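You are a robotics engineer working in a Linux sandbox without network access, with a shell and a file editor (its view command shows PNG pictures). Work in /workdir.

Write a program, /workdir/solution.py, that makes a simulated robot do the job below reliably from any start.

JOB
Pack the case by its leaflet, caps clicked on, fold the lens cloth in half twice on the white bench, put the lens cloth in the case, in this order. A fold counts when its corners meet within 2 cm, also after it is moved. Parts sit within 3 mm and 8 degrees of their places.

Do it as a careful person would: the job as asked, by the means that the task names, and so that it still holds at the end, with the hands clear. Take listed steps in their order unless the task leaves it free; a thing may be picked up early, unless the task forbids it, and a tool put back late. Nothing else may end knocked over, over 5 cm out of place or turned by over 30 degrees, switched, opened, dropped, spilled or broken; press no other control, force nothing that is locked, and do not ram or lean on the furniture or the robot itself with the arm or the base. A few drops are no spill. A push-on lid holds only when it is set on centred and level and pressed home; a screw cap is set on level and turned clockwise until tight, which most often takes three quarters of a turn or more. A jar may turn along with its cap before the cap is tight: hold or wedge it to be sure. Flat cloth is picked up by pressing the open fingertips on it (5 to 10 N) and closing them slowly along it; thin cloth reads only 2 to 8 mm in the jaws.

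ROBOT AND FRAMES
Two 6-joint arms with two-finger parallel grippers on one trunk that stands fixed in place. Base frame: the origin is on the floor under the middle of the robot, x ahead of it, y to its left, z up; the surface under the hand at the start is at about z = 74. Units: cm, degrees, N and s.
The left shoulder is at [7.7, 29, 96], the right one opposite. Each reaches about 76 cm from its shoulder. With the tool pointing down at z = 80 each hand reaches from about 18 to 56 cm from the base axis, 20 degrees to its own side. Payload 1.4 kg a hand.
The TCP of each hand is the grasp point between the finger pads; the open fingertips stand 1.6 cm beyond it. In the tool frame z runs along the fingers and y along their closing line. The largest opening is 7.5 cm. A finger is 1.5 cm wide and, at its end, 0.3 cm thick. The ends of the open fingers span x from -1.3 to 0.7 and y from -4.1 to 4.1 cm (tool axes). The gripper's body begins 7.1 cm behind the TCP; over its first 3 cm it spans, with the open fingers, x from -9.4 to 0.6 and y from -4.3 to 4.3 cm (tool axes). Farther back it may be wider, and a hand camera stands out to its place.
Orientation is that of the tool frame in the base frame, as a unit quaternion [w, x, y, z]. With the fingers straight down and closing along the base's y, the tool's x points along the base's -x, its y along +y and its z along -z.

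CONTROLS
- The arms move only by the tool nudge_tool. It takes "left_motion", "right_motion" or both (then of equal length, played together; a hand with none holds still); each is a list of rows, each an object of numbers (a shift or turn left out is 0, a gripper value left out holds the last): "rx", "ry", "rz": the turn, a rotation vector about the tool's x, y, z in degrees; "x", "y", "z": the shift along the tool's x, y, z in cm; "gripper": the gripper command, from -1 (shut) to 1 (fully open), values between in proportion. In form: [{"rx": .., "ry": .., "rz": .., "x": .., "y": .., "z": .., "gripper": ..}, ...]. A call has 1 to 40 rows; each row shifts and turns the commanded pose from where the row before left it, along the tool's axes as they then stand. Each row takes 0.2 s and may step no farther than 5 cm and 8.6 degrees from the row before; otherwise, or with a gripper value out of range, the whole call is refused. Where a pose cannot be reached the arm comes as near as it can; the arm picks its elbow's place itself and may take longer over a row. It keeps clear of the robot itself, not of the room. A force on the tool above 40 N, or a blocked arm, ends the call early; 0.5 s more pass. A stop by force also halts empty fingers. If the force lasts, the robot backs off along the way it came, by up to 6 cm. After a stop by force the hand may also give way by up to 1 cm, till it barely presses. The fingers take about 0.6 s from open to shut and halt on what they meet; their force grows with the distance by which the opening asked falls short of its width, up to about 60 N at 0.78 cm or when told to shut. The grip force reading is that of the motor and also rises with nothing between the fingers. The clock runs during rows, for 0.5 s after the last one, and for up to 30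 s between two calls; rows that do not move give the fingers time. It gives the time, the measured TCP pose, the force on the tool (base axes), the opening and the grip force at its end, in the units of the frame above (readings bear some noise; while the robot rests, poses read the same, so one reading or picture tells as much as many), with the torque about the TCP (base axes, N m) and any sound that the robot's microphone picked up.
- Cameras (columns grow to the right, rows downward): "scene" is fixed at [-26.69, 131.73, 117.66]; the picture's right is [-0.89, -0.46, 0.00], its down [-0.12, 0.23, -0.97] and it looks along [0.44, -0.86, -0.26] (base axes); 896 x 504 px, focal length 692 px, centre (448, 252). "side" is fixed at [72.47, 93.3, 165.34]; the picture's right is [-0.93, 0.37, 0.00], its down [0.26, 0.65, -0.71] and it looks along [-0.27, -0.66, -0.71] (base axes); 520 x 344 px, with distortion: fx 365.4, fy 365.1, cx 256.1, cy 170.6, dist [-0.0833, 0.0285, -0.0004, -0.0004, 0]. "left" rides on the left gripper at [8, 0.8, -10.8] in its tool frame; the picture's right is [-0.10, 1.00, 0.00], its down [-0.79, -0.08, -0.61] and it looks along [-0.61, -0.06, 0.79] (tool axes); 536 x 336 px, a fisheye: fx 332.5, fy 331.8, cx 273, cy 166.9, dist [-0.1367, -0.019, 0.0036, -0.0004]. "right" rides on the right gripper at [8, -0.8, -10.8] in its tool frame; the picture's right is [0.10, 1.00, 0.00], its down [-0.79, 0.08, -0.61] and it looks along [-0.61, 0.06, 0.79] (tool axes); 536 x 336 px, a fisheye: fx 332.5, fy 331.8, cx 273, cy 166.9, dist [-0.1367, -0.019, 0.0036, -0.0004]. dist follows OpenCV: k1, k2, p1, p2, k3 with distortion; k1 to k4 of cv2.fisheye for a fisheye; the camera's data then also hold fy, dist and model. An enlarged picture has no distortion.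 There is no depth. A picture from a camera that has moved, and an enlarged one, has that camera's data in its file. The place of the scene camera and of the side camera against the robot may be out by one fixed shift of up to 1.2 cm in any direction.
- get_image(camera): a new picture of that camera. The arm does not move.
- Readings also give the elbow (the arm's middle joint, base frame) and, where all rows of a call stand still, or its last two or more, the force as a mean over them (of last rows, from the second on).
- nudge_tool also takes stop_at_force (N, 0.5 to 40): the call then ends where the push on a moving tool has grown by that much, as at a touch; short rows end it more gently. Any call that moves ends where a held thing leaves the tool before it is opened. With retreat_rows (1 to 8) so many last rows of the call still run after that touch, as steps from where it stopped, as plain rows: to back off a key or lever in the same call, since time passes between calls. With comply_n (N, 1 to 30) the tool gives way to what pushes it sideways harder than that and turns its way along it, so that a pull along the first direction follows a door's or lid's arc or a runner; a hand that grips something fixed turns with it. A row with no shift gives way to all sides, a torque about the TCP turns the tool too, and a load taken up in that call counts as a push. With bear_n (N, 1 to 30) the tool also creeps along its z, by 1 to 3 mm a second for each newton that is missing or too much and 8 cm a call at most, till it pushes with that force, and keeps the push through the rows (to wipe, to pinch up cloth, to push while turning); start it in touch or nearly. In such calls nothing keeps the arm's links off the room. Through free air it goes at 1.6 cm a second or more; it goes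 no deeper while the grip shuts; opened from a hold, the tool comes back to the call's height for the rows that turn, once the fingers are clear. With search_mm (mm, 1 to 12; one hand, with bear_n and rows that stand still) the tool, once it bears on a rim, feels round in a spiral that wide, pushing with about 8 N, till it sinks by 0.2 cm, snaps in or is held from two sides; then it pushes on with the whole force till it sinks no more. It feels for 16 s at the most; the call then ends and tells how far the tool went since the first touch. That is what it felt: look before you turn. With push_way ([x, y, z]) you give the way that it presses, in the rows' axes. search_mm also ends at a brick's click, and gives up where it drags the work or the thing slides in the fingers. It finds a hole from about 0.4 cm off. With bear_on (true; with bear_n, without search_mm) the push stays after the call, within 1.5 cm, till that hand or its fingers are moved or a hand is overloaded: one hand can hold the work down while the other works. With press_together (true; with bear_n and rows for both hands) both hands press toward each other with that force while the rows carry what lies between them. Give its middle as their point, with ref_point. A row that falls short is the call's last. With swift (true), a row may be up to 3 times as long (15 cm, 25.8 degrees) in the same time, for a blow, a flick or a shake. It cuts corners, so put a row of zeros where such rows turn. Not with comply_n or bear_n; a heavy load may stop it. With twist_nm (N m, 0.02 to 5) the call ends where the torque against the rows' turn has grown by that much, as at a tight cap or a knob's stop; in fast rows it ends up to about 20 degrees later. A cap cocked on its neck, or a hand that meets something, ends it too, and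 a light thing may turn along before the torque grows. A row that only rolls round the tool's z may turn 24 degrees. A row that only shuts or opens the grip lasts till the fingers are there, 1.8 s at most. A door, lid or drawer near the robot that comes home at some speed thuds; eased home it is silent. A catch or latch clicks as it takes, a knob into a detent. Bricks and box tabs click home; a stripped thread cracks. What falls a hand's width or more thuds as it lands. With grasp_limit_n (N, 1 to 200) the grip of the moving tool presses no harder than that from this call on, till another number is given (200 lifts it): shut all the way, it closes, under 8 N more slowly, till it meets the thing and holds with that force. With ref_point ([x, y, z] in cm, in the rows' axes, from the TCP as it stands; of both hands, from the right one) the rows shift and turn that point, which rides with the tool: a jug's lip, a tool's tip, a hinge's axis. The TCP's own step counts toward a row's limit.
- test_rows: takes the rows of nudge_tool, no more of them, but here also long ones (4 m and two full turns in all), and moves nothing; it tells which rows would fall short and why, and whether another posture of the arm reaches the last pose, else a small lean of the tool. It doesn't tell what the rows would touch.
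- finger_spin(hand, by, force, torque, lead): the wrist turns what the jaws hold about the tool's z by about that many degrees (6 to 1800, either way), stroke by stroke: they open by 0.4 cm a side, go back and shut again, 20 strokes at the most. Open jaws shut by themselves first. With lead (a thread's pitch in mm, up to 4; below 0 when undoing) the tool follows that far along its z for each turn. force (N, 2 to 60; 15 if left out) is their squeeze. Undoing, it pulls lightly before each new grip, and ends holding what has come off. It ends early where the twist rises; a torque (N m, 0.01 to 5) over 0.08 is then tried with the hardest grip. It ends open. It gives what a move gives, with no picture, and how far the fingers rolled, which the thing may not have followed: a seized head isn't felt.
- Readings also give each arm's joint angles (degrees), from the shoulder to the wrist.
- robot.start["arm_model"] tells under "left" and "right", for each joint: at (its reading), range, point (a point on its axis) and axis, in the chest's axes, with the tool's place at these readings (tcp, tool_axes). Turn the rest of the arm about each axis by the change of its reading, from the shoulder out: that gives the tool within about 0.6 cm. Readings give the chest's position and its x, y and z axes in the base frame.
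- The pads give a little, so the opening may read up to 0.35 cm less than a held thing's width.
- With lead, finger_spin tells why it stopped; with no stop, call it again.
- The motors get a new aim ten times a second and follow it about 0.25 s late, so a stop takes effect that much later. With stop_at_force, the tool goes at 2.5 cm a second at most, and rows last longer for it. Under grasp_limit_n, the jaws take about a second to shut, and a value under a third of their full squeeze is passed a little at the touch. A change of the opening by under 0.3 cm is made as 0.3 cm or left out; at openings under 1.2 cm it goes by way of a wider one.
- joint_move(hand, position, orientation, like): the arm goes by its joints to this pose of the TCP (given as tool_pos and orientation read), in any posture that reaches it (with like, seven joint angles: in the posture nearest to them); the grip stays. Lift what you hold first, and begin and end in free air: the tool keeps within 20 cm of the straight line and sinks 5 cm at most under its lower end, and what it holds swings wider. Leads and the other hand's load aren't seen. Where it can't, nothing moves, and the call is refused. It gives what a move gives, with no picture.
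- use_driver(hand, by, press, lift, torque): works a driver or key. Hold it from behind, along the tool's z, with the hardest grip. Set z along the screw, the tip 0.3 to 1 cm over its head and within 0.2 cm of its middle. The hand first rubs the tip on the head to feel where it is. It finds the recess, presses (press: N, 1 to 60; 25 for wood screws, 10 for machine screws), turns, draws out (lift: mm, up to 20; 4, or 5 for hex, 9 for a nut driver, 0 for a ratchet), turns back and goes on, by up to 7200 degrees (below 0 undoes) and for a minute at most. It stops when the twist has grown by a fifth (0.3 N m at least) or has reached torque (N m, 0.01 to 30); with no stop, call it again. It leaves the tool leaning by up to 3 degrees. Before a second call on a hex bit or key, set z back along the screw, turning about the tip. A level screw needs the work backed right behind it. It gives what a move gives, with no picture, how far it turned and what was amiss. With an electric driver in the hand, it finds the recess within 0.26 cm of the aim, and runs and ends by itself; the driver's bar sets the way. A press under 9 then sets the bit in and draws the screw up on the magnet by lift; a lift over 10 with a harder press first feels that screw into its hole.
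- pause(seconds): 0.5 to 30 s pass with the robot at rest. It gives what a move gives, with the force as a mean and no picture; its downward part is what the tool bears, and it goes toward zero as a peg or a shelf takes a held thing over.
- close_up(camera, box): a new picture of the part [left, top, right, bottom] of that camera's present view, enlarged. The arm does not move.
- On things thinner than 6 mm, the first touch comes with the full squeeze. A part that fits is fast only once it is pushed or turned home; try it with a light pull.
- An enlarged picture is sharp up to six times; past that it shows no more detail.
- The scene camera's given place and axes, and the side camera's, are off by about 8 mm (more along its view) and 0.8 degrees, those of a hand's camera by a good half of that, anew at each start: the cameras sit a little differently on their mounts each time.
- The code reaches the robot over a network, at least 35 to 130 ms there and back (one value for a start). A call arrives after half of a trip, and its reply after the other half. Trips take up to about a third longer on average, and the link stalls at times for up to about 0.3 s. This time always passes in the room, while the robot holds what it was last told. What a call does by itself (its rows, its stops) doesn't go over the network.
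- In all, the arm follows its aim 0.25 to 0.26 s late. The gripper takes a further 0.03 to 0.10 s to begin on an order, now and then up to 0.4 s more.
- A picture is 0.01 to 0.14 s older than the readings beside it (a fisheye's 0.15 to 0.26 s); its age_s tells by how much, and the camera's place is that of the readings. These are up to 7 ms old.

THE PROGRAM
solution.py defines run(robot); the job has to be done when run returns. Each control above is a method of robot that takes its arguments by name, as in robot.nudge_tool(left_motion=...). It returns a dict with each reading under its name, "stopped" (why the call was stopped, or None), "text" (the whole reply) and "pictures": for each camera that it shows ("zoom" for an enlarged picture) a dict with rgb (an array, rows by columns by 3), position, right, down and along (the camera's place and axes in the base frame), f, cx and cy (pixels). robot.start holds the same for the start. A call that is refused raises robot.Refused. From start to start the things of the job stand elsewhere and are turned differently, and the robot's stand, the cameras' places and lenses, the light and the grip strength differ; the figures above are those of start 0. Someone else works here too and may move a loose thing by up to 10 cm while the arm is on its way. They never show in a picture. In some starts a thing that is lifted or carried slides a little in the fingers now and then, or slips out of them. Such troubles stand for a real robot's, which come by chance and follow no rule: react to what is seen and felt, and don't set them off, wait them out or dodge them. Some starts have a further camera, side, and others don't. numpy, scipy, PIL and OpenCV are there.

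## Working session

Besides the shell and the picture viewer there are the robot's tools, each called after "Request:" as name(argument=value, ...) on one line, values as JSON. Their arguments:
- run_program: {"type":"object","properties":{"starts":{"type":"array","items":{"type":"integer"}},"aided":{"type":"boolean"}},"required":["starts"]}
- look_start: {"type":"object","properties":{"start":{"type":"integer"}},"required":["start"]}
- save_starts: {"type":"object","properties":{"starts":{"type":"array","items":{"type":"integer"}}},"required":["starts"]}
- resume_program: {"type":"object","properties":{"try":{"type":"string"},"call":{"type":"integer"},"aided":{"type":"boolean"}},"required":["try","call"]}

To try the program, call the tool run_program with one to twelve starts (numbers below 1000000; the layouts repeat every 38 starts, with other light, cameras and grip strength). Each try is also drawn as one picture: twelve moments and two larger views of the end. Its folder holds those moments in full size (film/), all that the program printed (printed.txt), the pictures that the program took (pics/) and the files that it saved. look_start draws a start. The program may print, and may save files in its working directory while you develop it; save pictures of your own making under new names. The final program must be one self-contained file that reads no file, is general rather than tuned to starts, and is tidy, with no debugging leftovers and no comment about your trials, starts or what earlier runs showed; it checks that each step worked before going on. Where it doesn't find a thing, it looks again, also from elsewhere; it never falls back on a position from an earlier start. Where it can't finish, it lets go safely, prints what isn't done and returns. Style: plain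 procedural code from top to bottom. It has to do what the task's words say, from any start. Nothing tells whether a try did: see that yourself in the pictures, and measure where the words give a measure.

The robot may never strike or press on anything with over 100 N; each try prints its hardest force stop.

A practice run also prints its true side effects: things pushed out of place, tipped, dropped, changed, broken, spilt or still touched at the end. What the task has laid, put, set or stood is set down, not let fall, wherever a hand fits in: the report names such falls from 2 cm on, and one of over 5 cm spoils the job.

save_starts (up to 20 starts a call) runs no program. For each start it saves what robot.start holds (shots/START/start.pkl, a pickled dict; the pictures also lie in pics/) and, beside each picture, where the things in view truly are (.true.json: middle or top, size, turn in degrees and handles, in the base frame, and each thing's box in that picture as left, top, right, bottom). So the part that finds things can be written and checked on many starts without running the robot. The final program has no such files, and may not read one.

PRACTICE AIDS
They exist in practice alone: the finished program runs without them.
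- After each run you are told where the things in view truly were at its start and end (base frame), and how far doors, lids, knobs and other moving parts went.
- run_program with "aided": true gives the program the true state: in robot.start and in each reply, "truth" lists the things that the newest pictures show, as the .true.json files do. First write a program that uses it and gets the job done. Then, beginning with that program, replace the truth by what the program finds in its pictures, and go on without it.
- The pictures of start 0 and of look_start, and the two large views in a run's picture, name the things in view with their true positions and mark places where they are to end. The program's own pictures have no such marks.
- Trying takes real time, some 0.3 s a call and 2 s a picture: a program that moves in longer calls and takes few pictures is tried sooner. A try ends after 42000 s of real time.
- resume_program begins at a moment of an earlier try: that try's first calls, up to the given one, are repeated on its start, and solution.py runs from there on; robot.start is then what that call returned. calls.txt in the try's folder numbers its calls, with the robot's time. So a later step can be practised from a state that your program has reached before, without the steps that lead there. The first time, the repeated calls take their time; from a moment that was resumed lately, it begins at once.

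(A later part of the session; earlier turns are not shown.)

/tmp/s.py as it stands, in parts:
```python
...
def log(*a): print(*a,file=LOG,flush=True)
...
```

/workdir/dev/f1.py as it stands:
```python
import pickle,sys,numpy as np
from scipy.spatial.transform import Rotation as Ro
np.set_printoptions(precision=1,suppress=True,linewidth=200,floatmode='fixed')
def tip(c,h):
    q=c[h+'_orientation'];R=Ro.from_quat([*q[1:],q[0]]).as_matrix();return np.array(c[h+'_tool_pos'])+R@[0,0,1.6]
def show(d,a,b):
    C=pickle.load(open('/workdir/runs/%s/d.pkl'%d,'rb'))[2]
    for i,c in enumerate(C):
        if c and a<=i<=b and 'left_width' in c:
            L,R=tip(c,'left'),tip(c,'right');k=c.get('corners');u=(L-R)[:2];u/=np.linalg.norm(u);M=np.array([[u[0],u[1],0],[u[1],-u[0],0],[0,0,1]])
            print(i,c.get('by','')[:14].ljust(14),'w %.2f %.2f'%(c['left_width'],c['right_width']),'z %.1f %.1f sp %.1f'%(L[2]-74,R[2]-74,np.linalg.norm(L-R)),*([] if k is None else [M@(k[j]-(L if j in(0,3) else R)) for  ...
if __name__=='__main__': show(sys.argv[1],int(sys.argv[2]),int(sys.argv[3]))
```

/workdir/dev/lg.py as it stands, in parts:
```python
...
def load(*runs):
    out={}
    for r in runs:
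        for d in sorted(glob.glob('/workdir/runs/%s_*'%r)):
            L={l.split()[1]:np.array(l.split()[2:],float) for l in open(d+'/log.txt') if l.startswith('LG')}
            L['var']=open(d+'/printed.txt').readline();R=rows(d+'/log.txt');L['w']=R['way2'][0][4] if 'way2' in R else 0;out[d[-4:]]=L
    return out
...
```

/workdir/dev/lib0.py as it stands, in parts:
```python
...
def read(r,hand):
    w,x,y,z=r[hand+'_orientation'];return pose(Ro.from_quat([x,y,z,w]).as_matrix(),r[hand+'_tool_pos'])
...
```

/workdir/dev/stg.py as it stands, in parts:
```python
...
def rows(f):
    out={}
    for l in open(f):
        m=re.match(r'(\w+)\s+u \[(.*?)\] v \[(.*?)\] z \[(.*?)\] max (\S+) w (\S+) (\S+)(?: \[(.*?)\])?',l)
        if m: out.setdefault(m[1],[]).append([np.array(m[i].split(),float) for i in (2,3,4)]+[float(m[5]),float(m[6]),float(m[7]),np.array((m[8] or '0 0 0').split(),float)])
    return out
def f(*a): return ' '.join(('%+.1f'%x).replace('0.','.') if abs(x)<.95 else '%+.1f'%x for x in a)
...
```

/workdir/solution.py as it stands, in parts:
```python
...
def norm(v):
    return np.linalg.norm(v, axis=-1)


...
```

```bash
cd /workdir/dev; cat z9.py z4.py z1.py; sed -n 278,300p p8.py
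```

```text
FR['pics']=()
_note2=note
def note(tag):
    _note2(tag)
    if tag in ZOOM and not MOCK:
        v=look('left');z=close_look(v,fingertips('left')*[1,1,0]+[0,0,75 if tag in('free2','rel2') else fingertips('left')[2]+.5],5);save(tag,cv2.resize((z['image']*z['white']).clip(0,255).astype(np.uint8)[...,::-1],(240,240),interpolation=cv2.INTER_AREA))
ZOOM=('lifted2','laid2','free2','rel2')
def starts(k,n=12): return [2204+38*(k+i//3)+(11,4,30)[i%3] for i in range(n)]

def pack_case(): pass
def verdict(): pass
def stow(*a): pass
_run4=run
def run(robot):
    globals().update(VAR.get(START,{}))
    if START in VAR: print(VAR[START])
    try: _run4(robot)
    except Exception: log(traceback.format_exc());print('CRASH',traceback.format_exc()[-200:])
    dump()
VAR={}
def tipstate(tag,way,stays):
    r=tc();c=np.zeros((4,3)) if r is None else np.c_[(r[:,:2]-FR['o'])@np.c_[FR['u'],[-FR['u'][1],FR['u'][0]]],r[:,2]-74]
    log('  ',tag,*['| %.2f %.1f %.1f'%(fingertips(h)@way+opening(h)/2-stays[h],np.degrees(tool_now(h)[2,1]*np.sign(tool_now(h)[:3,1]@way)),opening(h)) for h in SIDE],c[:,0].round(1),c[1:3,2].round(1))



FR={};H=['left'];MOCK=os.getcwd().startswith('/tmp/mock');CC=[None]
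_call3=call
def call(tool_name,**a):
    r=_call3(tool_name,**a)
    for t in r.get('truth',[]):
        if t['name']=='lens cloth' and 'own_corners' in t: CC[0]=(len(CALLS),np.array(t['own_corners']));CALLS[-1]['corners']=CC[0][1]
    return r
def tc(): return CC[0][1] if CC[0] and CC[0][0]==len(CALLS) else true_cloth() if 'truth' in W['robot'].start and not MOCK else None
def st(tag,pic=False):
    r=tc()
    if r is None: return
    u=FR.get('u',np.array([1.,0]))
    if FR.get('follow'): u=direction(bearing(fingertips(W['active'])[:2]-r[:,:2].mean(0))+135)
    M=np.c_[u,[-u[1],u[0]]];o=r[2,:2] if FR.get('follow') or 'o' not in FR else FR['o'];c=(r[:,:2]-o)@M;d=norm(r[:,None]-r[None])
    tp=[np.r_[(fingertips(h)[:2]-o)@M,fingertips(h)[2]-74].round(1) for h in (['left'] if not FR.get('follow') else [W['active']])]
    log(f'{tag:7s} u',c[:,0].round(1),'v',c[:,1].round(1),'z',(r[:,2]-74).round(1),'max',d.max().round(1),'w',opening('left'),opening('right'),*tp,len(CALLS))
    if pic: scenepic(tag,r.mean(0)+[-4,-6,2],half=(85,50))
    return r
def gaps(r): return '%.1f/%.1f'%(norm(r[:,None]-r[None]).max(),norm((r[:,None]-r[None])[...,:2]).max())
_note1=note
def note(tag):
    if type(tag)==tuple:
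        if tag[0]=='stage':
            log('STAGE',tag[1],'call',len(CALLS),W['reply']['time_s'],round(time.time()-T0),tag[2]);dump()
            if tag[1]=='PACKED' and 'truth' in W['robot'].start and not MOCK: verdict()
            c=tc()
            if tag[1]=='STRIP' and c is not None: c=c[:,:2];FR.update(u=unit(c[0]+c[3]-c[1]-c[2]),o=c[2]);st('strip')
            if tag[1]=='PACKET': FR['follow']=1
        elif tag[0]=='scoop':
            _,t,ends,way=tag;way=np.r_[way,0];r=tc();c=np.zeros((4,3)) if r is None else np.c_[(r[:,:2]-FR['o'])@np.c_[FR['u'],[-FR['u'][1],FR['u'][0]]],r[:,2]-74]
            log('  ',t,*['| %.1f %.1f %.1f'%((fingertips(h)-(ends[h]@TIP)[:3,3])@way+opening(h)/2,np.degrees(tool_now(h)[2,1]*np.sign(tool_now(h)[:3,1]@way)),opening(h)) for h in SIDE if h in ends],c[:,int(abs(way[1])>.7)].round(1),c[1:3,2].round(1))
        elif tag[0] in('fold','drag','aim','cost') or tag[0]=='pair' and tag[1]>6: log(*tag)
        else: _note1(tag)
    elif tag.endswith('2') or tag in('nipped','left','dragged'):
        r=st(tag,tag in FR.get('pics',('rel2','end2')))
        if tag in('rel2','end2','left') and r is not None: print(tag,gaps(r),end=' ')
    elif tag=='rel':
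        c=tc()
        if c is None: return
        U=unit((c[1]+c[2]-c[0]-c[3])[:2]);u,v=c[:,:2]@U,c[:,:2]@direction(bearing(U)-90)
        print('fold 1 gap %.1f %.1f shear %.1f %.1f'%(v[0]-v[3],v[1]-v[2],u[0]-u[3],u[1]-u[2]),end=' ')
T0=time.time()
if MOCK:
    def cloth_share(*a): return 0
    def pack_case(_p=pack_case):
        if os.environ.get('PACK'): return _p()
        for n in ORDER: W['scene'][n]=goal_of(n)
    def slide(piece,goal,goal_line,_s=slide): _s(piece,goal,goal_line);FR['slid']=(goal,goal_line)
    def see_cloth(hand,piece):
        if 'slid' in FR: piece=(*FR.pop('slid'),*piece[2:])
        if min(piece[2:])>18: piece=(*piece[:2],28.2,28.2)
        return spots((*piece[:2],piece[2]+.5,piece[3]+.5),np.array([-1,-1,1,1]),np.array([-1,1,1,-1]))
        cloud = apply(T, hand_points(4))
        if (T @ TIP)[2, 3] > BENCH + 5.5 and (cloud[:, 2] > on_map(W['floor'], cloud) + 1.5).all():
            hidden = ~usable(view, project(view, apply(view['tool'] @ inv(T), around)))
            options.append((hidden.sum() + tilt / 25 + height / 15 + np.maximum(1 - joint_room(hand, T), 0), T))
    return cheapest(options, 'look at the cloth')[0]


def upright_lean(hand, place, yaw, fence):
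    return UPRIGHT[lean_costs(hand, way_points(place, 0, HOVER), yaw, UPRIGHT, fence=fence, leeway=SQUARE)[0].sum(0).argmin()]


def view_from_above(hand, down, places):
    """Takes a picture of the places and then hovers over the pose."""
    travel(hand, pose_to_see(hand, down, places), 4)
    view = look(hand)
    glide(hand, shift(z=4) @ down)
    return view


def aim_between(hand, down, piece):
    """Moves the pose for a pinch at the hand's side of the flat cloth till it is midway between the two corners."""
    line, place, out = piece[1], (down @ TIP)[:2, 3], direction(piece[1]) * SIDE[hand]
    corners, side, ahead = spots(piece, [1, -1], SIDE[hand]), spots(piece, 0, SIDE[hand]), direction(line - 90)
```

```bash
cd /workdir/dev; cat > pv2.py <<'E'
from stg import *
np.set_printoptions(precision=2,suppress=True,linewidth=170)
def P(x): u,v,z=x[:3];return np.array([(u[1]+u[2]-u[0]-u[3])/2,(v[1]+v[2]-v[0]-v[3])/2])
X=[]
for r in sys.argv[1:]:
    for d in sorted(glob.glob('/workdir/runs/%s_*'%r)):
        try: R=rows(d+'/log.txt');S=[R[t][-1] for t in ('laid2','free2','borne2','stroked2','rel2')]
        except Exception: continue
        if S[-1][3]>2.8: continue
        L=open(d+'/log.txt').read()
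        le=re.findall(r'aim leans (.*)\n',L)[-1]
        le=np.array(re.findall(r'-?\d+',le),float)
        X.append(np.r_[[P(s)[1] for s in S],[P(s)[0] for s in S],le[[0,1,3,4]]]);print(d[-13:],'v',f(*X[-1][:5]),'u',f(*X[-1][5:10]),le[[0,1,3,4]],'z',f(*S[0][2][1:3]),'bot v',f(*[(s[1][0]+s[1][3]-S[0][1][0]-S[0][1][3])/2 for s in S[1:]]))
X=np.array(X);print(X.mean(0));print(X.std(0));print(np.corrcoef(X.T)[[4,9]])
E
python3 pv2.py 119 120 121; ls /workdir/runs/121_start4374
```

```text
119_start4312 v -.4 +.0 +.1 +.3 +.2 u -3.5 -.9 -.8 -.0 +.2 [ 0. 35.  0. 40.] z +1.3 +.9 bot v +.0 +.0 -.2 -.4
119_start4315 v -.2 +.9 +1.1 +1.4 +1.5 u -3.5 -2.6 -2.2 -1.1 -.6 [ 0. 35.  0. 40.] z +1.8 +1.0 bot v -.1 -.1 -.2 -1.8
119_start4320 v -.1 +.0 +.0 +.1 -.1 u -3.0 -.5 -.5 +.2 +.3 [ 0. 35.  0. 40.] z +1.1 +.7 bot v +.0 -.1 -.2 -1.3
119_start4321 v -.8 -.8 -.8 -.5 -.5 u -4.1 -1.9 -2.0 -.5 -.4 [ 0. 35. 12. 45.] z +1.4 +.8 bot v -.1 -.1 -.5 -1.2
119_start4324 v +.3 +.7 +.8 +1.0 +0.9 u -3.3 -1.3 -1.3 -.5 -.1 [ 0. 35.  0. 40.] z +1.6 +1.0 bot v -.0 +.1 -.0 -1.8
119_start4325 v -1.2 -.2 -.0 +.4 +.3 u -3.1 -1.0 -.9 +.3 +.6 [ 0. 35.  0. 40.] z +2.0 +2.2 bot v +.0 +.0 -.3 -.6
119_start4326 v -.1 +.0 +.0 +.2 -.0 u -3.3 -.2 +.0 +.6 +.9 [ 0. 35.  0. 40.] z +1.2 +.9 bot v +.0 +.1 -.2 -.4
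119_start4327 v -1.1 -.9 -.8 -.7 -.8 u -3.1 -1.0 -.4 +.7 +.7 [ 0. 35.  0. 40.] z +1.3 +1.1 bot v +.0 +.1 -.0 -.9
120_start4336 v -.8 -.7 -.7 -.8 -.8 u -3.3 -.2 -.1 +.7 +.7 [ 0. 35.  0. 40.] z +1.3 +1.2 bot v +.1 +.1 +.3 -.1
120_start4339 v +.1 +.8 +.8 +1.1 +1.1 u -3.6 -4.1 -4.0 +.2 +.5 [-12.  40.   0.  40.] z +2.0 +1.6 bot v -.0 -.0 +.2 -.4
120_start4341 v -.8 -.3 -.2 +.6 +.5 u -3.8 -1.3 -1.2 -.5 -.3 [ 0. 35.  0. 40.] z +1.3 +.9 bot v -.0 -.0 -.1 -.5
120_start4343 v -1.2 -.6 -.6 -.3 -.3 u -3.4 -1.2 -1.2 -1.2 -.8 [ 0. 35.  0. 40.] z +2.9 +1.5 bot v -.1 -.1 -.3 -1.8
120_start4348 v -.2 +.1 -.1 +.2 +.2 u -3.5 -3.5 -4.9 -.2 -.1 [ 0. 35.  0. 40.] z +4.4 +1.4 bot v -.0 +.1 +.2 -.7
120_start4354 v +.2 +.4 +.6 +.6 +.4 u -3.4 -.5 -.4 +.1 +.5 [ 0. 35.  0. 40.] z +1.8 +1.6 bot v +.0 +.0 +.0 -.5
120_start4358 v +.0 -.1 -.0 -.1 -.0 u -2.9 -.7 -.7 +.2 +.3 [ 0. 35.  0. 40.] z +1.3 +.8 bot v +.0 +.0 -.0 -.5
120_start4360 v -.1 +.4 +.5 +.5 +.6 u -3.5 -.8 -.6 -.2 -.2 [ 0. 35.  0. 40.] z +1.9 +1.3 bot v +.0 +.1 +.2 +.2
120_start4362 v -.6 +.1 +.2 +.3 +.3 u -3.9 +.0 +.1 +.5 +.6 [ 0. 35.  0. 40.] z +1.6 +1.2 bot v +.0 +.1 +.1 -.5
120_start4363 v -.5 +.2 +.2 +.9 +.8 u -3.5 -1.3 -1.2 -.5 +.1 [ 0. 35.  0. 40.] z +1.4 +1.0 bot v +.0 +.0 -.2 -.4
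120_start4365 v -.4 -.1 -.2 +.0 -.1 u -3.8 -1.6 -1.6 -.6 -.6 [ 0. 35.  0. 40.] z +1.2 +.9 bot v +.3 +.3 +.6 -.0
120_start4366 v -.9 +.2 +.3 +.7 +.6 u -4.3 -1.6 -1.6 -.7 -.3 [ 0. 35. 12. 45.] z +1.7 +.9 bot v +.0 +.0 -.5 -2.0
121_start4374 v -.4 -.5 -.5 -.4 -.5 u -2.9 +.6 +.6 +1.3 +1.5 [ 0. 35.  0. 40.] z +1.9 +1.3 bot v -.0 +.0 +.1 +.1
121_start4377 v -0.9 -.8 -.7 -.6 -.7 u -2.9 -.8 -.7 +.1 +.2 [ 0. 35.  0. 40.] z +1.5 +1.3 bot v -.0 -.0 -.1 -.4
121_start4379 v +.3 +.6 +.6 +.7 +.8 u -3.6 -.9 -.9 -.2 -.1 [ 0. 35.  0. 40.] z +1.8 +1.1 bot v +.1 +.1 -.3 -.7
121_start4381 v -.5 -.0 -.1 +.2 +.1 u -3.9 -1.1 -1.0 -.1 +.2 [ 0. 35.  0. 40.] z +1.4 +1.0 bot v +.0 +.0 -.1 -.3
121_start4386 v -.2 +.1 +.2 +.4 +.3 u -3.9 -1.5 -.9 -.3 -.3 [ 0. 35.  0. 40.] z +1.6 +1.2 bot v -.0 +.2 +.1 -.3
121_start4392 v -.8 -.4 +.0 +.9 +.8 u -3.5 -5.0 -3.1 +.1 +.3 [ 0. 35.  0. 40.] z +2.2 +2.1 bot v +.0 +.2 -.1 -1.0
121_start4396 v -.5 -.5 -.5 -.5 -.6 u -2.9 -.5 -.5 +.4 +.5 [ 0. 35.  0. 40.] z +1.6 +1.0 bot v +.0 +.0 -.1 -.3
121_start4398 v -.6 -.2 -.2 -.1 -.2 u -3.5 -.6 -.6 +.1 +.2 [ 0. 35.  0. 40.] z +.9 +.7 bot v +.0 +.0 -.0 -.6
121_start4400 v -.3 +.2 +.3 +.4 +.3 u -3.5 -1.1 -1.1 -.3 -.0 [ 0. 35.  0. 40.] z +1.5 +1.2 bot v +.1 +.1 -.0 -.7
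121_start4401 v -1.1 -.3 -.2 -.0 -.0 u -3.1 -2.0 -2.0 -1.0 -1.0 [ 0. 35.  0. 40.] z +2.0 +.9 bot v +.0 +.0 -.2 -.2
121_start4403 v -1.1 -.1 +.0 +.2 +.1 u -3.5 -.8 -.8 -.0 +.3 [ 0. 35.  0. 40.] z +1.2 +.9 bot v +.1 +.1 +.0 +.0
121_start4407 v -.2 +.2 +.3 +.5 +.5 u -3.7 -.9 -.8 +.0 +.1 [ 0. 35.  0. 40.] z +1.2 +1.0 bot v +.0 -.2 -.2 -1.4
[-0.47 -0.05  0.01  0.22  0.16 -3.46 -1.28 -1.16 -0.08  0.12 -0.38 35.16  0.75 40.31]
[0.42 0.46 0.45 0.54 0.55 0.36 1.13 1.1  0.55 0.5  2.09 0.87 2.9  1.21]
[[ 0.45  0.87  0.91  0.99  1.   -0.41 -0.48 -0.42 -0.41 -0.31 -0.29  0.29 -0.05 -0.05]
 [ 0.1  -0.19 -0.19 -0.25 -0.31  0.4   0.39  0.44  0.97  1.   -0.12  0.12 -0.25 -0.25]]
calls.txt
d.pkl
film
film.png
log.txt
pics
printed.txt
solution.py
z00_lifted2.png
z01_laid2.png
z02_free2.png
z03_rel2.png
```

```bash
cd /workdir/dev; grep -h "^INSET\|^HEM" p8_v18.py p8_v19.py p8_v20.py p8_v21.py /workdir/runs/11[6-9]_*/solution.py | uniq | cut -c1-110; for d in /workdir/runs/119_*; do grep "^end" $d/log.txt | cut -c1-120; done; cat > mc2.py <<'E'
import numpy as np
r=np.random.default_rng(0);N=200000
def sim(P=(-.33,-.48),sP=(.48,.62),g=(.63,.46),sg=(.22,.27),d=(.92,-.35),sd=(.35,.3),z=(.9,1.1)):
    n=lambda m,s:r.normal(m,s,(N,2))
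    p,G,D=n(P,sP),n(g,sg),n(d,sd);Z=n(z,.25)
    c=np.stack([np.c_[G/2,np.zeros(N)],np.c_[p+D/2,Z[:,0]],np.c_[p-D/2,Z[:,1]],np.c_[-G/2,np.full(N,-.1)]],1)
    e=c[:,None]-c[:,:,None];a=np.linalg.norm(e,axis=-1);b=np.linalg.norm(e[...,:2],axis=-1)
    adj=np.max([a[:,i,i-1] for i in range(4)],0);adb=np.max([b[:,i,i-1] for i in range(4)],0)
    return 'all3 %.2f adj3 %.2f allxy %.2f adjxy %.2f'%((a.max((1,2))<2).mean(),(adj<2).mean(),(b.max((1,2))<2).mean(),(adb<2).mean())
print('now',sim());print('centred',sim(P=(.03,0)));print('+v',sim(P=(.03,0),g=(.63,0),d=(.92,0)))
print('+v+u',sim(P=(.03,0),g=(.77,0),d=(.78,0)))
print('+v, sum 1.1',sim(P=(.03,0),g=(.55,0),d=(.55,0)))
print('+v, sum .6',sim(P=(.03,0),g=(.3,0),d=(.3,0)))
print('+v, z .5',sim(P=(.03,0),g=(.63,0),d=(.92,0),z=(.4,.6)))
print('+v, s .4',sim(P=(.03,0),sP=(.4,.4),g=(.63,0),d=(.92,0)))
E
python3 mc2.py
```

```text
INSET, PAST, ROLL = {'left': .65, 'right': 1.2}, {'left': .07, 'right': -.13}, {'left': 15, 'right': 45}
HEM = {'thick': np.array([2.7, .45]), 'thin': np.array([3.1, .25])}
INSET, PAST, ROLL = {'left': .65, 'right': 1.2}, {'left': .45, 'right': -.13}, {'left': 15, 'right': 45}
HEM = np.array([3, .33])    # how far a scooped corner comes to lie beyond the fingertips, ahead and to the le
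INSET, PAST, ROLL = {'left': .65, 'right': 1.2}, {'left': .45, 'right': -.13}, {'left': 15, 'right': 45}
HEM = np.array([3, .33])    # how far a scooped corner comes to lie beyond the fingertips, ahead and to the le
INSET, PAST, ROLL = {'left': .65, 'right': 1.2}, {'left': .45, 'right': -.13}, {'left': 15, 'right': 45}
HEM = np.array([3, .33])    # how far a scooped corner comes to lie beyond the fingertips, ahead and to the le
INSET = 1.2                 # how far from the cloth's side the fingertips pinch
HEM = {'thick': np.array([2.7, .45]), 'thin': np.array([3.1, .25])}
INSET = 1.2                 # how far from the cloth's side the fingertips pinch
HEM = {'thick': np.array([2.7, .45]), 'thin': np.array([3.1, .25])}
INSET = 1.2                 # how far from the cloth's side the fingertips pinch
HEM = {'thick': np.array([2.7, .45]), 'thin': np.array([3.1, .25])}
INSET = 1.2                 # how far from the cloth's side the fingertips pinch
HEM = {'thick': np.array([2.7, .45]), 'thin': np.array([3.1, .25])}
INSET = 1.2                 # how far from the cloth's side the fingertips pinch
HEM = {'thick': np.array([2.7, .45]), 'thin': np.array([3.1, .25])}
INSET = 1.2                 # how far from the cloth's side the fingertips pinch
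HEM = {'thick': np.array([2.7, .45]), 'thin': np.array([3.1, .25])}
INSET = 1.2                 # how far from the cloth's side the fingertips pinch
HEM = {'thick': np.array([2.7, .45]), 'thin': np.array([3.1, .25])}
INSET = 1.2                 # how far from the cloth's side the fingertips pinch
HEM = {'thick': np.array([2.7, .45]), 'thin': np.array([3.1, .25])}
INSET = 1.2                 # how far from the cloth's side the fingertips pinch
HEM = {'thick': np.array([2.7, .45]), 'thin': np.array([3.1, .25])}
INSET = 1.2                 # how far from the cloth's side the fingertips pinch
HEM = {'thick': np.array([2.7, .45]), 'thin': np.array([3.1, .25])}
INSET = 1.2                 # how far from the cloth's side the fingertips pinch
HEM = {'thick': np.array([2.7, .45]), 'thin': np.array([3.1, .25])}
INSET = 1.2                 # how far from the cloth's side the fingertips pinch
HEM = {'thick': np.array([2.7, .45]), 'thin': np.array([3.1, .25])}
INSET, PAST, ROLL = {'left': .65, 'right': 1.2}, {'left': .07, 'right': -.13}, {'left': 15, 'right': 45}
HEM = {'thick': np.array([2.7, .45]), 'thin': np.array([3.1, .25])}
INSET, PAST, ROLL = {'left': .65, 'right': 1.2}, {'left': .07, 'right': -.13}, {'left': 15, 'right': 45}
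HEM = {'thick': np.array([2.7, .45]), 'thin': np.array([3.1, .25])}
INSET, PAST, ROLL = {'left': .65, 'right': 1.2}, {'left': .07, 'right': -.13}, {'left': 15, 'right': 45}
HEM = {'thick': np.array([2.7, .45]), 'thin': np.array([3.1, .25])}
INSET, PAST, ROLL = {'left': .65, 'right': 1.2}, {'left': .07, 'right': -.13}, {'left': 15, 'right': 45}
HEM = {'thick': np.array([2.7, .45]), 'thin': np.array([3.1, .25])}
INSET, PAST, ROLL = {'left': .65, 'right': 1.2}, {'left': .07, 'right': -.13}, {'left': 15, 'right': 45}
HEM = {'thick': np.array([2.7, .45]), 'thin': np.array([3.1, .25])}
INSET, PAST, ROLL = {'left': .65, 'right': 1.2}, {'left': .07, 'right': -.13}, {'left': 15, 'right': 45}
HEM = {'thick': np.array([2.7, .45]), 'thin': np.array([3.1, .25])}
INSET, PAST, ROLL = {'left': .65, 'right': 1.2}, {'left': .07, 'right': -.13}, {'left': 15, 'right': 45}
HEM = {'thick': np.array([2.7, .45]), 'thin': np.array([3.1, .25])}
INSET, PAST, ROLL = {'left': .65, 'right': 1.2}, {'left': .07, 'right': -.13}, {'left': 15, 'right': 45}
HEM = {'thick': np.array([2.7, .45]), 'thin': np.array([3.1, .25])}
INSET, PAST, ROLL = {'left': .65, 'right': 1.2}, {'left': .07, 'right': -.13}, {'left': 15, 'right': 45}
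HEM = {'thick': np.array([2.7, .45]), 'thin': np.array([3.1, .25])}
INSET, PAST, ROLL = {'left': .65, 'right': 1.2}, {'left': .07, 'right': -.13}, {'left': 15, 'right': 45}
HEM = {'thick': np.array([2.7, .45]), 'thin': np.array([3.1, .25])}
INSET, PAST, ROLL = {'left': .65, 'right': 1.2}, {'left': .07, 'right': -.13}, {'left': 15, 'right': 45}
HEM = {'thick': np.array([2.7, .45]), 'thin': np.array([3.1, .25])}
INSET, PAST, ROLL = {'left': .65, 'right': 1.2}, {'left': .07, 'right': -.13}, {'left': 15, 'right': 45}
HEM = {'thick': np.array([2.7, .45]), 'thin': np.array([3.1, .25])}
INSET, PAST, ROLL = {'left': .65, 'right': 1.2}, {'left': .07, 'right': -.13}, {'left': 15, 'right': 45}
HEM = {'thick': np.array([2.7, .45]), 'thin': np.array([3.1, .25])}
INSET, PAST, ROLL = {'left': .65, 'right': 1.2}, {'left': .07, 'right': -.13}, {'left': 15, 'right': 45}
HEM = {'thick': np.array([2.7, .45]), 'thin': np.array([3.1, .25])}
INSET, PAST, ROLL = {'left': .65, 'right': 1.2}, {'left': .07, 'right': -.13}, {'left': 15, 'right': 45}
HEM = {'thick': np.array([2.7, .45]), 'thin': np.array([3.1, .25])}
INSET, PAST, ROLL = {'left': .65, 'right': 1.2}, {'left': .07, 'right': -.13}, {'left': 15, 'right': 45}
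HEM = {'thick': np.array([2.7, .45]), 'thin': np.array([3.1, .25])}
INSET, PAST, ROLL = {'left': .65, 'right': 1.2}, {'left': .07, 'right': -.13}, {'left': 15, 'right': 45}
HEM = {'thick': np.array([2.7, .45]), 'thin': np.array([3.1, .25])}
INSET, PAST, ROLL = {'left': .65, 'right': 1.2}, {'left': .07, 'right': -.13}, {'left': 15, 'right': 45}
HEM = {'thick': np.array([2.7, .45]), 'thin': np.array([3.1, .25])}
INSET, PAST, ROLL = {'left': .65, 'right': 1.2}, {'left': .07, 'right': -.13}, {'left': 15, 'right': 45}
HEM = {'thick': np.array([2.7, .45]), 'thin': np.array([3.1, .25])}
INSET, PAST, ROLL = {'left': .65, 'right': 1.2}, {'left': .07, 'right': -.13}, {'left': 15, 'right': 45}
HEM = {'thick': np.array([2.7, .45]), 'thin': np.array([3.1, .25])}
INSET, PAST, ROLL = {'left': .65, 'right': 1.2}, {'left': .07, 'right': -.13}, {'left': 15, 'right': 45}
HEM = {'thick': np.array([2.7, .45]), 'thin': np.array([3.1, .25])}
INSET, PAST, ROLL = {'left': .65, 'right': 1.2}, {'left': .07, 'right': -.13}, {'left': 15, 'right': 45}
HEM = {'thick': np.array([2.7, .45]), 'thin': np.array([3.1, .25])}
INSET, PAST, ROLL = {'left': .65, 'right': 1.2}, {'left': .07, 'right': -.13}, {'left': 15, 'right': 45}
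HEM = {'thick': np.array([2.7, .45]), 'thin': np.array([3.1, .25])}
INSET, PAST, ROLL = {'left': .65, 'right': 1.2}, {'left': .07, 'right': -.13}, {'left': 15, 'right': 45}
HEM = {'thick': np.array([2.7, .45]), 'thin': np.array([3.1, .25])}
INSET, PAST, ROLL = {'left': .65, 'right': 1.2}, {'left': .45, 'right': -.13}, {'left': 15, 'right': 45}
HEM = np.array([3, .33])    # how far a scooped corner comes to lie beyond the fingertips, ahead and to the le
INSET, PAST, ROLL = {'left': .65, 'right': 1.2}, {'left': .45, 'right': -.13}, {'left': 15, 'right': 45}
HEM = np.array([3, .33])    # how far a scooped corner comes to lie beyond the fingertips, ahead and to the le
INSET, PAST, ROLL = {'left': .65, 'right': 1.2}, {'left': .45, 'right': -.13}, {'left': 15, 'right': 45}
HEM = np.array([3, .33])    # how far a scooped corner comes to lie beyond the fingertips, ahead and to the le
INSET, PAST, ROLL = {'left': .65, 'right': 1.2}, {'left': .45, 'right': -.13}, {'left': 15, 'right': 45}
HEM = np.array([3, .33])    # how far a scooped corner comes to lie beyond the fingertips, ahead and to the le
INSET, PAST, ROLL = {'left': .65, 'right': 1.2}, {'left': .45, 'right': -.13}, {'left': 15, 'right': 45}
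HEM = np.array([3, .33])    # how far a scooped corner comes to lie beyond the fingertips, ahead and to the le
INSET, PAST, ROLL = {'left': .65, 'right': 1.2}, {'left': .45, 'right': -.13}, {'left': 15, 'right': 45}
HEM = np.array([3, .33])    # how far a scooped corner comes to lie beyond the fingertips, ahead and to the le
INSET, PAST, ROLL = {'left': .65, 'right': 1.2}, {'left': .45, 'right': -.13}, {'left': 15, 'right': 45}
HEM = np.array([3, .33])    # how far a scooped corner comes to lie beyond the fingertips, ahead and to the le
INSET, PAST, ROLL = {'left': .65, 'right': 1.2}, {'left': .45, 'right': -.13}, {'left': 15, 'right': 45}
HEM = np.array([3, .33])    # how far a scooped corner comes to lie beyond the fingertips, ahead and to the le
INSET, PAST, ROLL = {'left': .65, 'right': 1.2}, {'left': .45, 'right': -.13}, {'left': 15, 'right': 45}
HEM = np.array([3, .33])    # how far a scooped corner comes to lie beyond the fingertips, ahead and to the le
INSET, PAST, ROLL = {'left': .65, 'right': 1.2}, {'left': .45, 'right': -.13}, {'left': 15, 'right': 45}
HEM = np.array([3, .33])    # how far a scooped corner comes to lie beyond the fingertips, ahead and to the le
INSET, PAST, ROLL = {'left': .65, 'right': 1.2}, {'left': .45, 'right': -.13}, {'left': 15, 'right': 45}
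HEM = np.array([3, .33])    # how far a scooped corner comes to lie beyond the fingertips, ahead and to the le
INSET, PAST, ROLL = {'left': .65, 'right': 1.2}, {'left': .45, 'right': -.13}, {'left': 15, 'right': 45}
HEM = np.array([3, .33])    # how far a scooped corner comes to lie beyond the fingertips, ahead and to the le
end2    u [1.7 1.  0.  2.5] v [-0.6 -0.1  0.  -2.7] z [0.6 1.8 1.2 0.6] max 3.8 w 7.48 1.22 [-2.8 -5.   6.4] 657
end     u [-1.7 -1.   0.  -3.1] v [ 0.2 -0.2  0.   2.1] z [0.6 1.8 1.2 0.6] max 3.8 w 7.48 7.5 [-16.1 -14.1  27.4] 658
end2    u [-0.6  0.6  0.  -1.4] v [-0.3 -0.2  0.  -0.4] z [0.6 1.3 1.7 0.6] max 2.1 w 7.49 1.18 [-5.2 -5.   5.9] 703
end     u [ 0.5 -0.6  0.   1.4] v [0.3 0.1 0.  0.4] z [0.6 1.3 1.7 0.6] max 2.1 w 7.49 7.49 [-18.6 -18.7  26.8] 704
end2    u [1.1 0.6 0.  0.7] v [ 0.2  0.9  0.  -0.3] z [0.7 1.8 2.2 0.6] max 1.9 w 7.45 1.22 [-2.9 -3.4  7.1] 662
end     u [-1.1 -0.9  0.  -0.6] v [ 0.3 -0.5  0.   0.5] z [0.7 1.8 2.2 0.6] max 1.9 w 7.45 7.5 [-14.4 -13.7  27.3] 663
end2    u [-0.7  1.5  0.  -0.2] v [-1.4 -1.6  0.  -2.7] z [0.6 1.4 1.3 0.6] max 2.8 w 7.49 1.19 [-3.8 -5.3  6.5] 702
end     u [ 0.2 -2.   0.  -0.8] v [1.6 1.  0.  2.6] z [0.6 1.4 1.3 0.6] max 2.8 w 7.49 7.46 [-15.9 -14.   27.4] 703
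end     u [-35.1 -27.4   0.   -7.7] v [19.8 -7.3  0.  27. ] z [0.1 0.1 0.1 0.1] max 40.3 w 7.48 7.51 [-45.6  28.6  27. ]
end2    u [ 0.3  0.7  0.  -0.4] v [ 1.  -0.1  0.   0.4] z [0.7 1.6 1.8 0.6] max 1.6 w 7.5 1.19 [-3.4 -3.2  7.1] 613
end     u [-0.1 -0.7  0.   0.5] v [-1.  -0.1  0.  -0.3] z [0.7 1.6 1.8 0.6] max 1.6 w 7.5 7.46 [-10.1 -10.4  27.4] 614
end2    u [-0.4 -0.2  0.  -0.6] v [ 0.8 -0.2  0.   0.6] z [0.7 1.1 1.8 0.6] max 1.5 w 7.5 1.23 [-4.2 -3.5  6.5] 693
end     u [-0.   0.3  0.   0.2] v [-0.9  0.1  0.  -0.8] z [0.7 1.1 1.8 0.6] max 1.5 w 7.5 7.5 [-20.5 -21.   27. ] 694
end2    u [1.1 0.9 0.  2.1] v [-0.9 -0.4  0.  -2.8] z [2.1 3.4 2.3 1.4] max 3.6 w 7.47 1.23 [-2.1 -4.2  6.9] 631
end     u [-0.6 -0.6  0.  -0.5] v [1.3 0.8 0.  3.4] z [2.1 3.4 2.3 1.4] max 3.6 w 7.47 7.47 [-11.7  -9.9  27. ] 632
end2    u [ 0.1  0.3  0.  -0.1] v [-0.8 -0.3  0.  -1.6] z [0.6 1.4 1.7 0.5] max 2.0 w 7.49 1.22 [-4.3 -5.1  7.2] 635
end     u [-0.1 -0.3  0.   0.2] v [0.8 0.3 0.  1.6] z [0.6 1.4 1.7 0.5] max 2.0 w 7.49 7.49 [-15.  -14.3  27.5] 636
end2    u [-2.7  0.2  0.  -2.8] v [-0.9 -0.3  0.  -1.1] z [0.7 1.4 1.6 0.6] max 3.2 w 7.49 1.18 [-5.8 -5.   6.1] 730
end     u [ 2.2 -0.3  0.   2.2] v [1.9 0.2 0.  2. ] z [0.7 1.4 1.6 0.6] max 3.2 w 7.49 7.49 [-20. -20.  27.] 731
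end2    u [-1.6 -0.   0.  -2.9] v [-0.2 -0.2  0.  -0.6] z [0.6 0.6 1.  0.6] max 3.0 w 7.44 1.18 [-5.6 -4.7  5.8] 1384
end     u [1.6 0.  0.  2.9] v [0.2 0.2 0.  0.6] z [0.6 0.6 1.  0.6] max 3.0 w 7.44 7.47 [-23.  -23.9  26.9] 1385
end2    u [-1.4 -0.1  0.  -1.6] v [ 0.7 -0.   0.   0.2] z [0.7 1.4 1.8 0.6] max 2.0 w 7.49 1.17 [-5.2 -4.2  6.4] 690
end     u [1.4 0.1 0.  1.6] v [-0.8  0.   0.  -0.3] z [0.7 1.4 1.8 0.6] max 2.0 w 7.49 7.49 [-17.8 -18.8  27. ] 691
now all3 0.62 adj3 0.82 allxy 0.85 adjxy 0.93
centred all3 0.76 adj3 0.89 allxy 0.94 adjxy 0.97
+v all3 0.79 adj3 0.94 allxy 0.95 adjxy 0.99
+v+u all3 0.79 adj3 0.95 allxy 0.95 adjxy 0.99
+v, sum 1.1 all3 0.87 adj3 0.95 allxy 0.98 adjxy 0.99
+v, sum .6 all3 0.92 adj3 0.95 allxy 0.99 adjxy 0.99
+v, z .5 all3 0.92 adj3 0.98 allxy 0.95 adjxy 0.99
+v, s .4 all3 0.90 adj3 0.99 allxy 0.99 adjxy 1.00
```

```bash
cd /workdir/dev; cat > pz.py <<'E'
from stg import *
np.set_printoptions(precision=2,suppress=True,linewidth=170)
def P(x): u,v,z=x[:3];return np.array([(u[1]+u[2]-u[0]-u[3])/2,(v[1]+v[2]-v[0]-v[3])/2])
X=[]
for r in sys.argv[1:]:
    Y=[]
    for d in sorted(glob.glob('/workdir/runs/%s_*'%r)):
        try: R=rows(d+'/log.txt');la,ld,bo,re_=[R[t][-1] for t in ('landed2','laid2','borne2','rel2')]
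        except Exception: continue
        if re_[3]>2.8: continue
        L=open(d+'/log.txt').read()
        fa=[np.array(x.split(),float) for x in re.findall(r'aim far \[.*?\] \[(.*?)\]',L)]
        if len(fa)<3: continue
        Y.append(np.r_[P(re_),P(ld),max(ld[1][1:3])-max(ld[1][[0,3]]),max(re_[1][1:3])-max(re_[1][[0,3]]),la[6][2],bo[6][2],ld[6][2],fa[-1]-fa[-3],fa[-1]-fa[-2],R['shut2'][-1][6][0]-la[6][0],ld[4],ld[5]])
    Y=np.array(Y);print(r,len(Y),Y.mean(0));X+=list(Y-Y.mean(0))
X=np.array(X);print('Pu Pv | laid u v | outline laid rel | z land borne laid | far3-1 far3-2 | adv wl wr');print(len(X),X.std(0));print(np.corrcoef(X.T)[:6])
E
python3 pz.py 116 117 118 119 120 121; grep -A22 "STAGE STRIP" /workdir/runs/121_start4377/log.txt | cut -c1-170
```

```text
116 0 nan
117 11 [ 0.36  0.07 -3.15 -0.38 -0.5   0.01 -0.17 -0.19  0.85  0.29 -0.12  0.19 -0.05  2.31  0.34  0.4 ]
118 7 [ 0.59 -0.19 -3.11 -0.65 -0.8  -0.37 -0.17 -0.11  0.84  0.38 -0.23  0.16 -0.08  2.44  0.39  0.35]
119 8 [ 0.19  0.19 -3.37 -0.45 -0.5   0.23 -0.1  -0.07  0.76  0.14 -0.03  0.1   0.05  2.39  0.43  0.36]
120 11 [-0.03  0.25 -3.54 -0.42 -0.49  0.13 -0.27 -0.22  0.82  0.25 -0.1   0.24 -0.12  2.34  0.42  0.46]
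121 11 [ 0.2   0.03 -3.35 -0.55 -0.56 -0.05 -0.15 -0.12  0.88  0.2  -0.08  0.15  0.03  2.91  0.43  0.43]
Pu Pv | laid u v | outline laid rel | z land borne laid | far3-1 far3-2 | adv wl wr
48 [0.52 0.58 0.31 0.41 0.37 0.56 0.17 0.15 0.09 0.2  0.15 0.17 0.15 0.36 0.07 0.12]
[[ 1.   -0.39  0.36  0.04 -0.15 -0.51  0.1  -0.03  0.19  0.07 -0.12 -0.23  0.12  0.4   0.19  0.02]
 [-0.39  1.   -0.26  0.34  0.16  0.92  0.02 -0.13 -0.23 -0.06  0.3   0.22 -0.3  -0.2  -0.2  -0.15]
 [ 0.36 -0.26  1.    0.01  0.07 -0.28 -0.   -0.16  0.09  0.11  0.06 -0.    0.16  0.24 -0.01 -0.08]
 [ 0.04  0.34  0.01  1.    0.8   0.29  0.08 -0.04 -0.24  0.07  0.27  0.23 -0.15  0.11  0.23 -0.01]
 [-0.15  0.16  0.07  0.8   1.    0.27 -0.05  0.05 -0.13  0.02  0.14  0.2  -0.15  0.09  0.32  0.22]
 [-0.51  0.92 -0.28  0.29  0.27  1.    0.04 -0.02 -0.14 -0.1   0.2   0.18 -0.32 -0.29 -0.13 -0.09]]
STAGE STRIP call 75 192.4 397 (array([46.23, 20.9 ]), 88.90878295898438, 14.830551147460938, 27.842477798461914)
strip   u [28.5  0.3  0.  28.2] v [-0.  -0.3  0.  -0.2] z [0.2 0.2 0.1 0.1] max 28.5 w 7.49 7.5 [15.4 -2.4 16.4] 75
cost fold the strip 0.4
aim leans [ 0. 35.  0.] [ 0. 40.  0.]
cost look at the cloth 0.7
aim right [32.17 13.75] [31.99 14.35]
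cost look at the cloth 0.9
aim left [32.46 28.57] [32.15 28.28]
landed2 u [28.5  0.3  0.  28.2] v [-0.  -0.3  0.  -0.2] z [0.2 0.2 0.1 0.1] max 28.5 w 5.87 5.88 [ 0.5 -2.  -0.4] 89
shut2   u [28.2  3.4  3.4 27.9] v [-0.1 -1.3 -1.  -0.4] z [0.2 0.3 0.1 0.1] max 24.8 w 0.42 0.39 [ 3.4 -2.3 -0.4] 95
aim behind 0.0 0.0
lifted2 u [28.2  4.   4.1 27.9] v [-0.1 -1.3 -0.9 -0.4] z [0.2 4.5 4.2 0.1] max 24.6 w 0.42 0.39 [ 4.  -2.4  3.8] 98
way2    u [14.7 -0.2 -0.2 14.3] v [ 2.1 -1.4 -1.1  1.7] z [ 0.2 11.1 10.8  0.1] max 18.8 w 0.42 0.39 [-0.1 -2.5 10.3] 102
aim far [47.34 30.69] [46.99 30.45] 3.2
aim far [46.99 30.45] [47.18 30.29] 3.2
aim far [47.18 30.29] [47.44 30.34] 3.2
aim far [47.44 30.34] None 3.2
laid2   u [15.4 12.  12.  14.4] v [2.1 0.8 1.1 1.7] z [0.2 1.5 1.3 0.1] max 3.8 w 0.42 0.39 [12.  -0.2  0.8] 114
free2   u [15.4 14.6 13.7 14.4] v [2.1 1.1 1.  1.7] z [0.2 1.7 1.7 0.1] max 2.5 w 3.52 3.49 [11.9 -0.1  5.5] 119
borne2  u [15.4 14.7 13.7 14.4] v [2.1 1.2 1.3 1.7] z [0.2 1.7 1.7 0.1] max 2.4 w 1.22 1.18 [ 9.  -0.2 -0.3] 133
stroked2 u [14.9 14.9 14.1 13.9] v [2.  1.1 1.4 1.6] z [0.2 1.3 1.3 0.1] max 1.6 w 7.24 7.21 [11.6 -0.3  6.7] 135
rel2    u [15.6 15.6 15.1 14.6] v [1.7 0.8 0.8 1.4] z [0.2 1.3 1.4 0.1] max 1.7 w 1.24 7.21 [ 9.4 -0.1  6.6] 144
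STAGE PACKET call 151 302.9 636 (array([40.88, 22.5 ]), 90.0, 14.5, 13.75)/workdir/dev/pz.py:15: RuntimeWarning: Mean of empty slice.
  Y=np.array(Y);print(r,len(Y),Y.mean(0));X+=list(Y-Y.mean(0))
numpy/_core/_methods.py:144: RuntimeWarning: invalid value encountered in scalar divide
  ret = ret.dtype.type(ret / rcount)
```

```bash
cd /workdir/dev; cat > ex.py <<'E'
import cv2,glob,sys,re,json,numpy as np
from stg import rows
out=[]
for a in sys.argv[1:]:
    d='/workdir/runs/%s_start%s'%tuple(a.split(':'))
    F=sorted(glob.glob(d+'/pics/*.png'),key=lambda f:int(f.split('/')[-1].split('_')[0]))
    Z=[i for i,f in enumerate(F) if 'zoom' in f]
    i=max(k for k in range(Z[-3]) if 'right' in F[k])
    u,v,z=rows(d+'/log.txt')['rel2'][-1][:3]
    r=cv2.resize(cv2.imread(F[i])[20:300,80:460],(326,240))
    for f in F[::-1]:
        im=cv2.imread(f);h=cv2.cvtColor(im,cv2.COLOR_BGR2HSV);m=(h[...,0]>17)&(h[...,0]<35)&(h[...,1]>120)
        n,l,st,c=cv2.connectedComponentsWithStats(m.astype(np.uint8))
        if n>1 and st[1:,4].max()>1500: break
    x,y,w,hh,_=st[1+st[1:,4].argmax()];q=max(w,hh)*.54
    o=cv2.warpAffine(im,np.array([[120/q,0,120-120/q*(x+w/2)],[0,120/q,120-120/q*(y+hh/2)]]),(240,240),flags=cv2.INTER_CUBIC)
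    row=np.hstack([r[::-1,::-1],cv2.imread(glob.glob(d+'/z*laid2.png')[0])[::-1,::-1],o]).copy()
    cv2.putText(row,'%s P %.1f %.1f'%(a,(u[1]+u[2]-u[0]-u[3])/2,(v[1]+v[2]-v[0]-v[3])/2),(2,234),0,.55,(0,0,255),2);out.append(row)
n=len(out)//2
cv2.imwrite('/workdir/v/a.png',np.hstack([np.vstack(out[:n]),np.vstack(out[n:])]))
E
python3 ex.py 120:4336 121:4374 121:4377 121:4396 120:4343 120:4339 121:4379 121:4392 120:4363 120:4360
```

```text
(no output)
```

View /workdir/v/a.png

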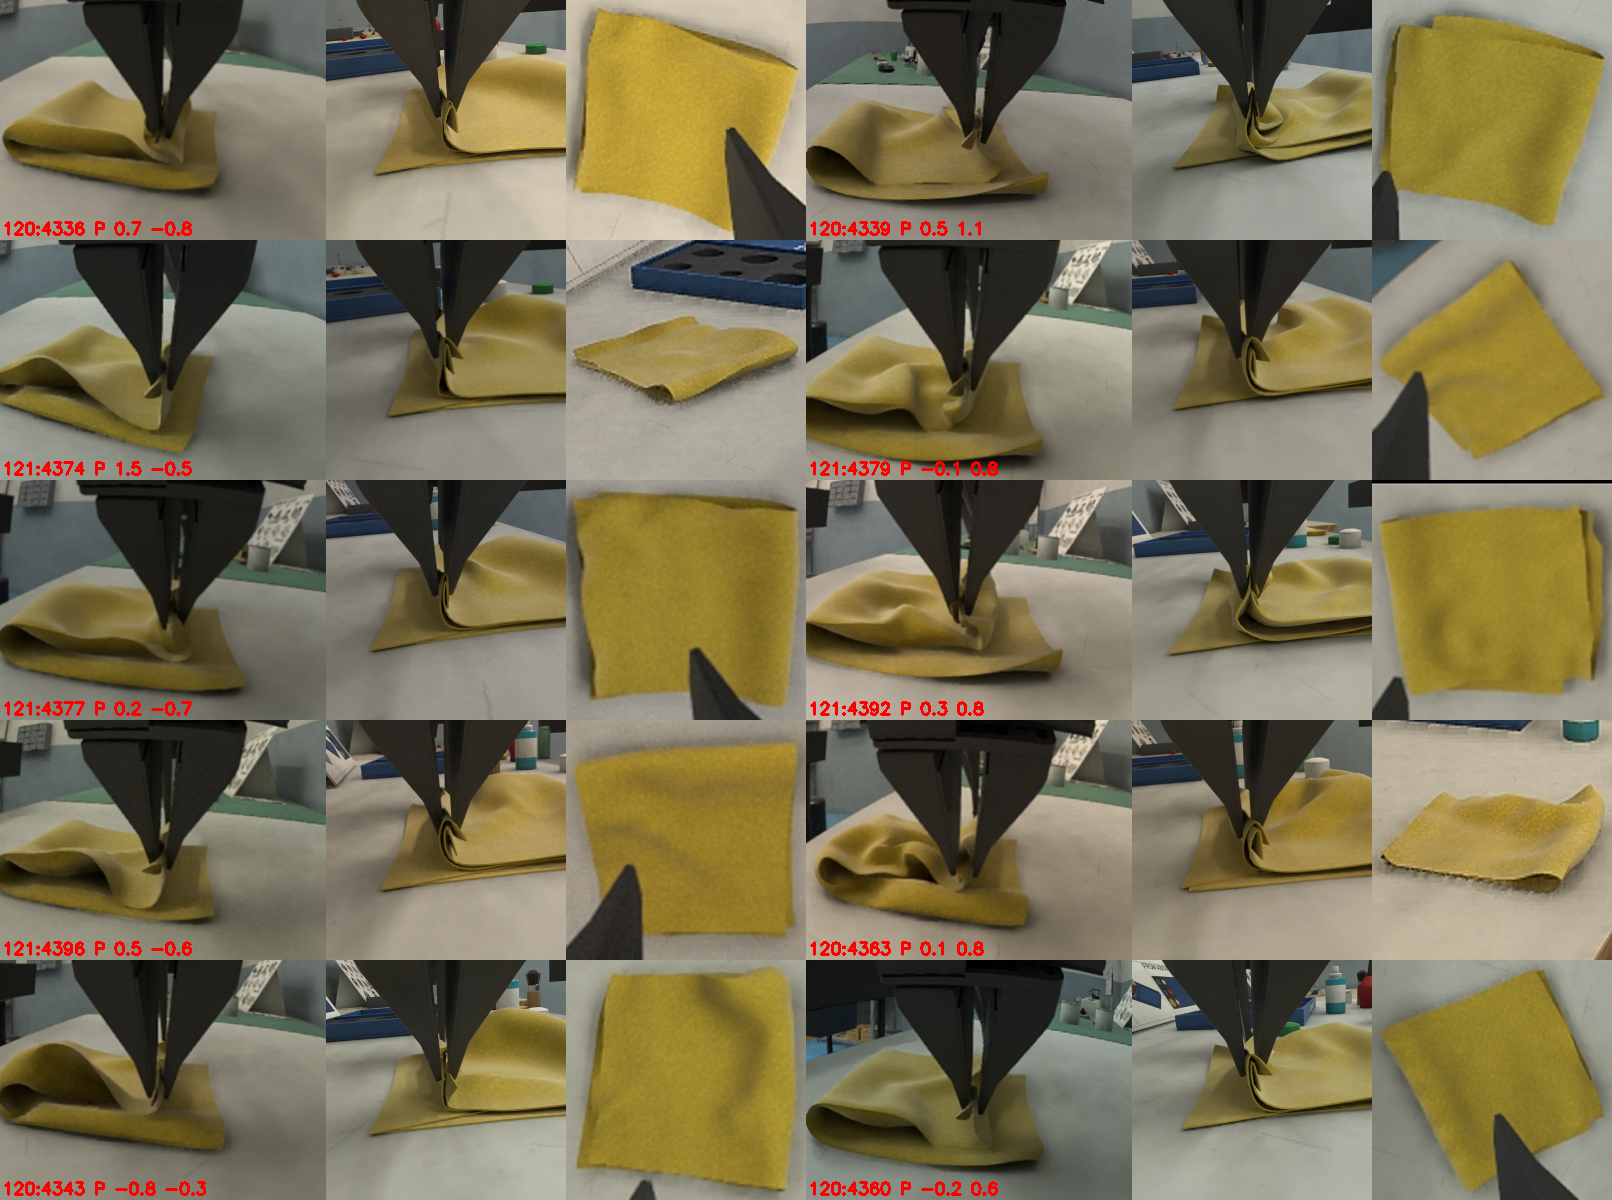

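```bash
cd /workdir/dev; python3 - <<'E'
import pickle
D=pickle.load(open('/workdir/runs/121_start4377/d.pkl','rb'))
print(type(D), list(D.keys()) if type(D)==dict else len(D))
C=D['calls'] if type(D)==dict else D
print({k:(v if len(str(v))<60 else '...') for k,v in C[88].items()})
E
cat sb.py | head -20
```

```text
<class 'tuple'> 3
from f1 import *
import re
for n in sys.argv[1:]:
    d='/workdir/runs/'+n.replace(':','_start');C=pickle.load(open(d+'/d.pkl','rb'))[2]
    n0=int(re.search(r'STAGE STRIP call (\d+)',open(d+'/log.txt').read())[1]);i0=[i for i,c in enumerate(C) if c and i>n0 and c.get('by','').startswith('gather pinch')][0]
    k=[c['corners'] for c in C[:i0] if c and 'corners' in c][-1]
    u=(k[0]+k[3]-k[1]-k[2]);u[2]=0;u/=np.linalg.norm(u);M=np.array([u,[-u[1],u[0],0],[0,0,1]])
    print(n)
    for i in range(i0-1,i0+6):
        c=C[i]
        if c: print('  ',c.get('by','')[:12],'w %.2f %.2f'%(c['left_width'],c['right_width']),'F',c['left_wrist_force'][2],'L',M@(tip(c,'left')-k[2]),'c0',M@(c['corners'][0]-k[0]),'c1',M@(c['corners'][1]-k[2]),'c2',M@(c['corners'][2]-k[2]),'STOP'*bool(c['stopped']))Traceback (most recent call last):
  File "<stdin>", line 5, in <module>
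IndexError: tuple index out of range
```

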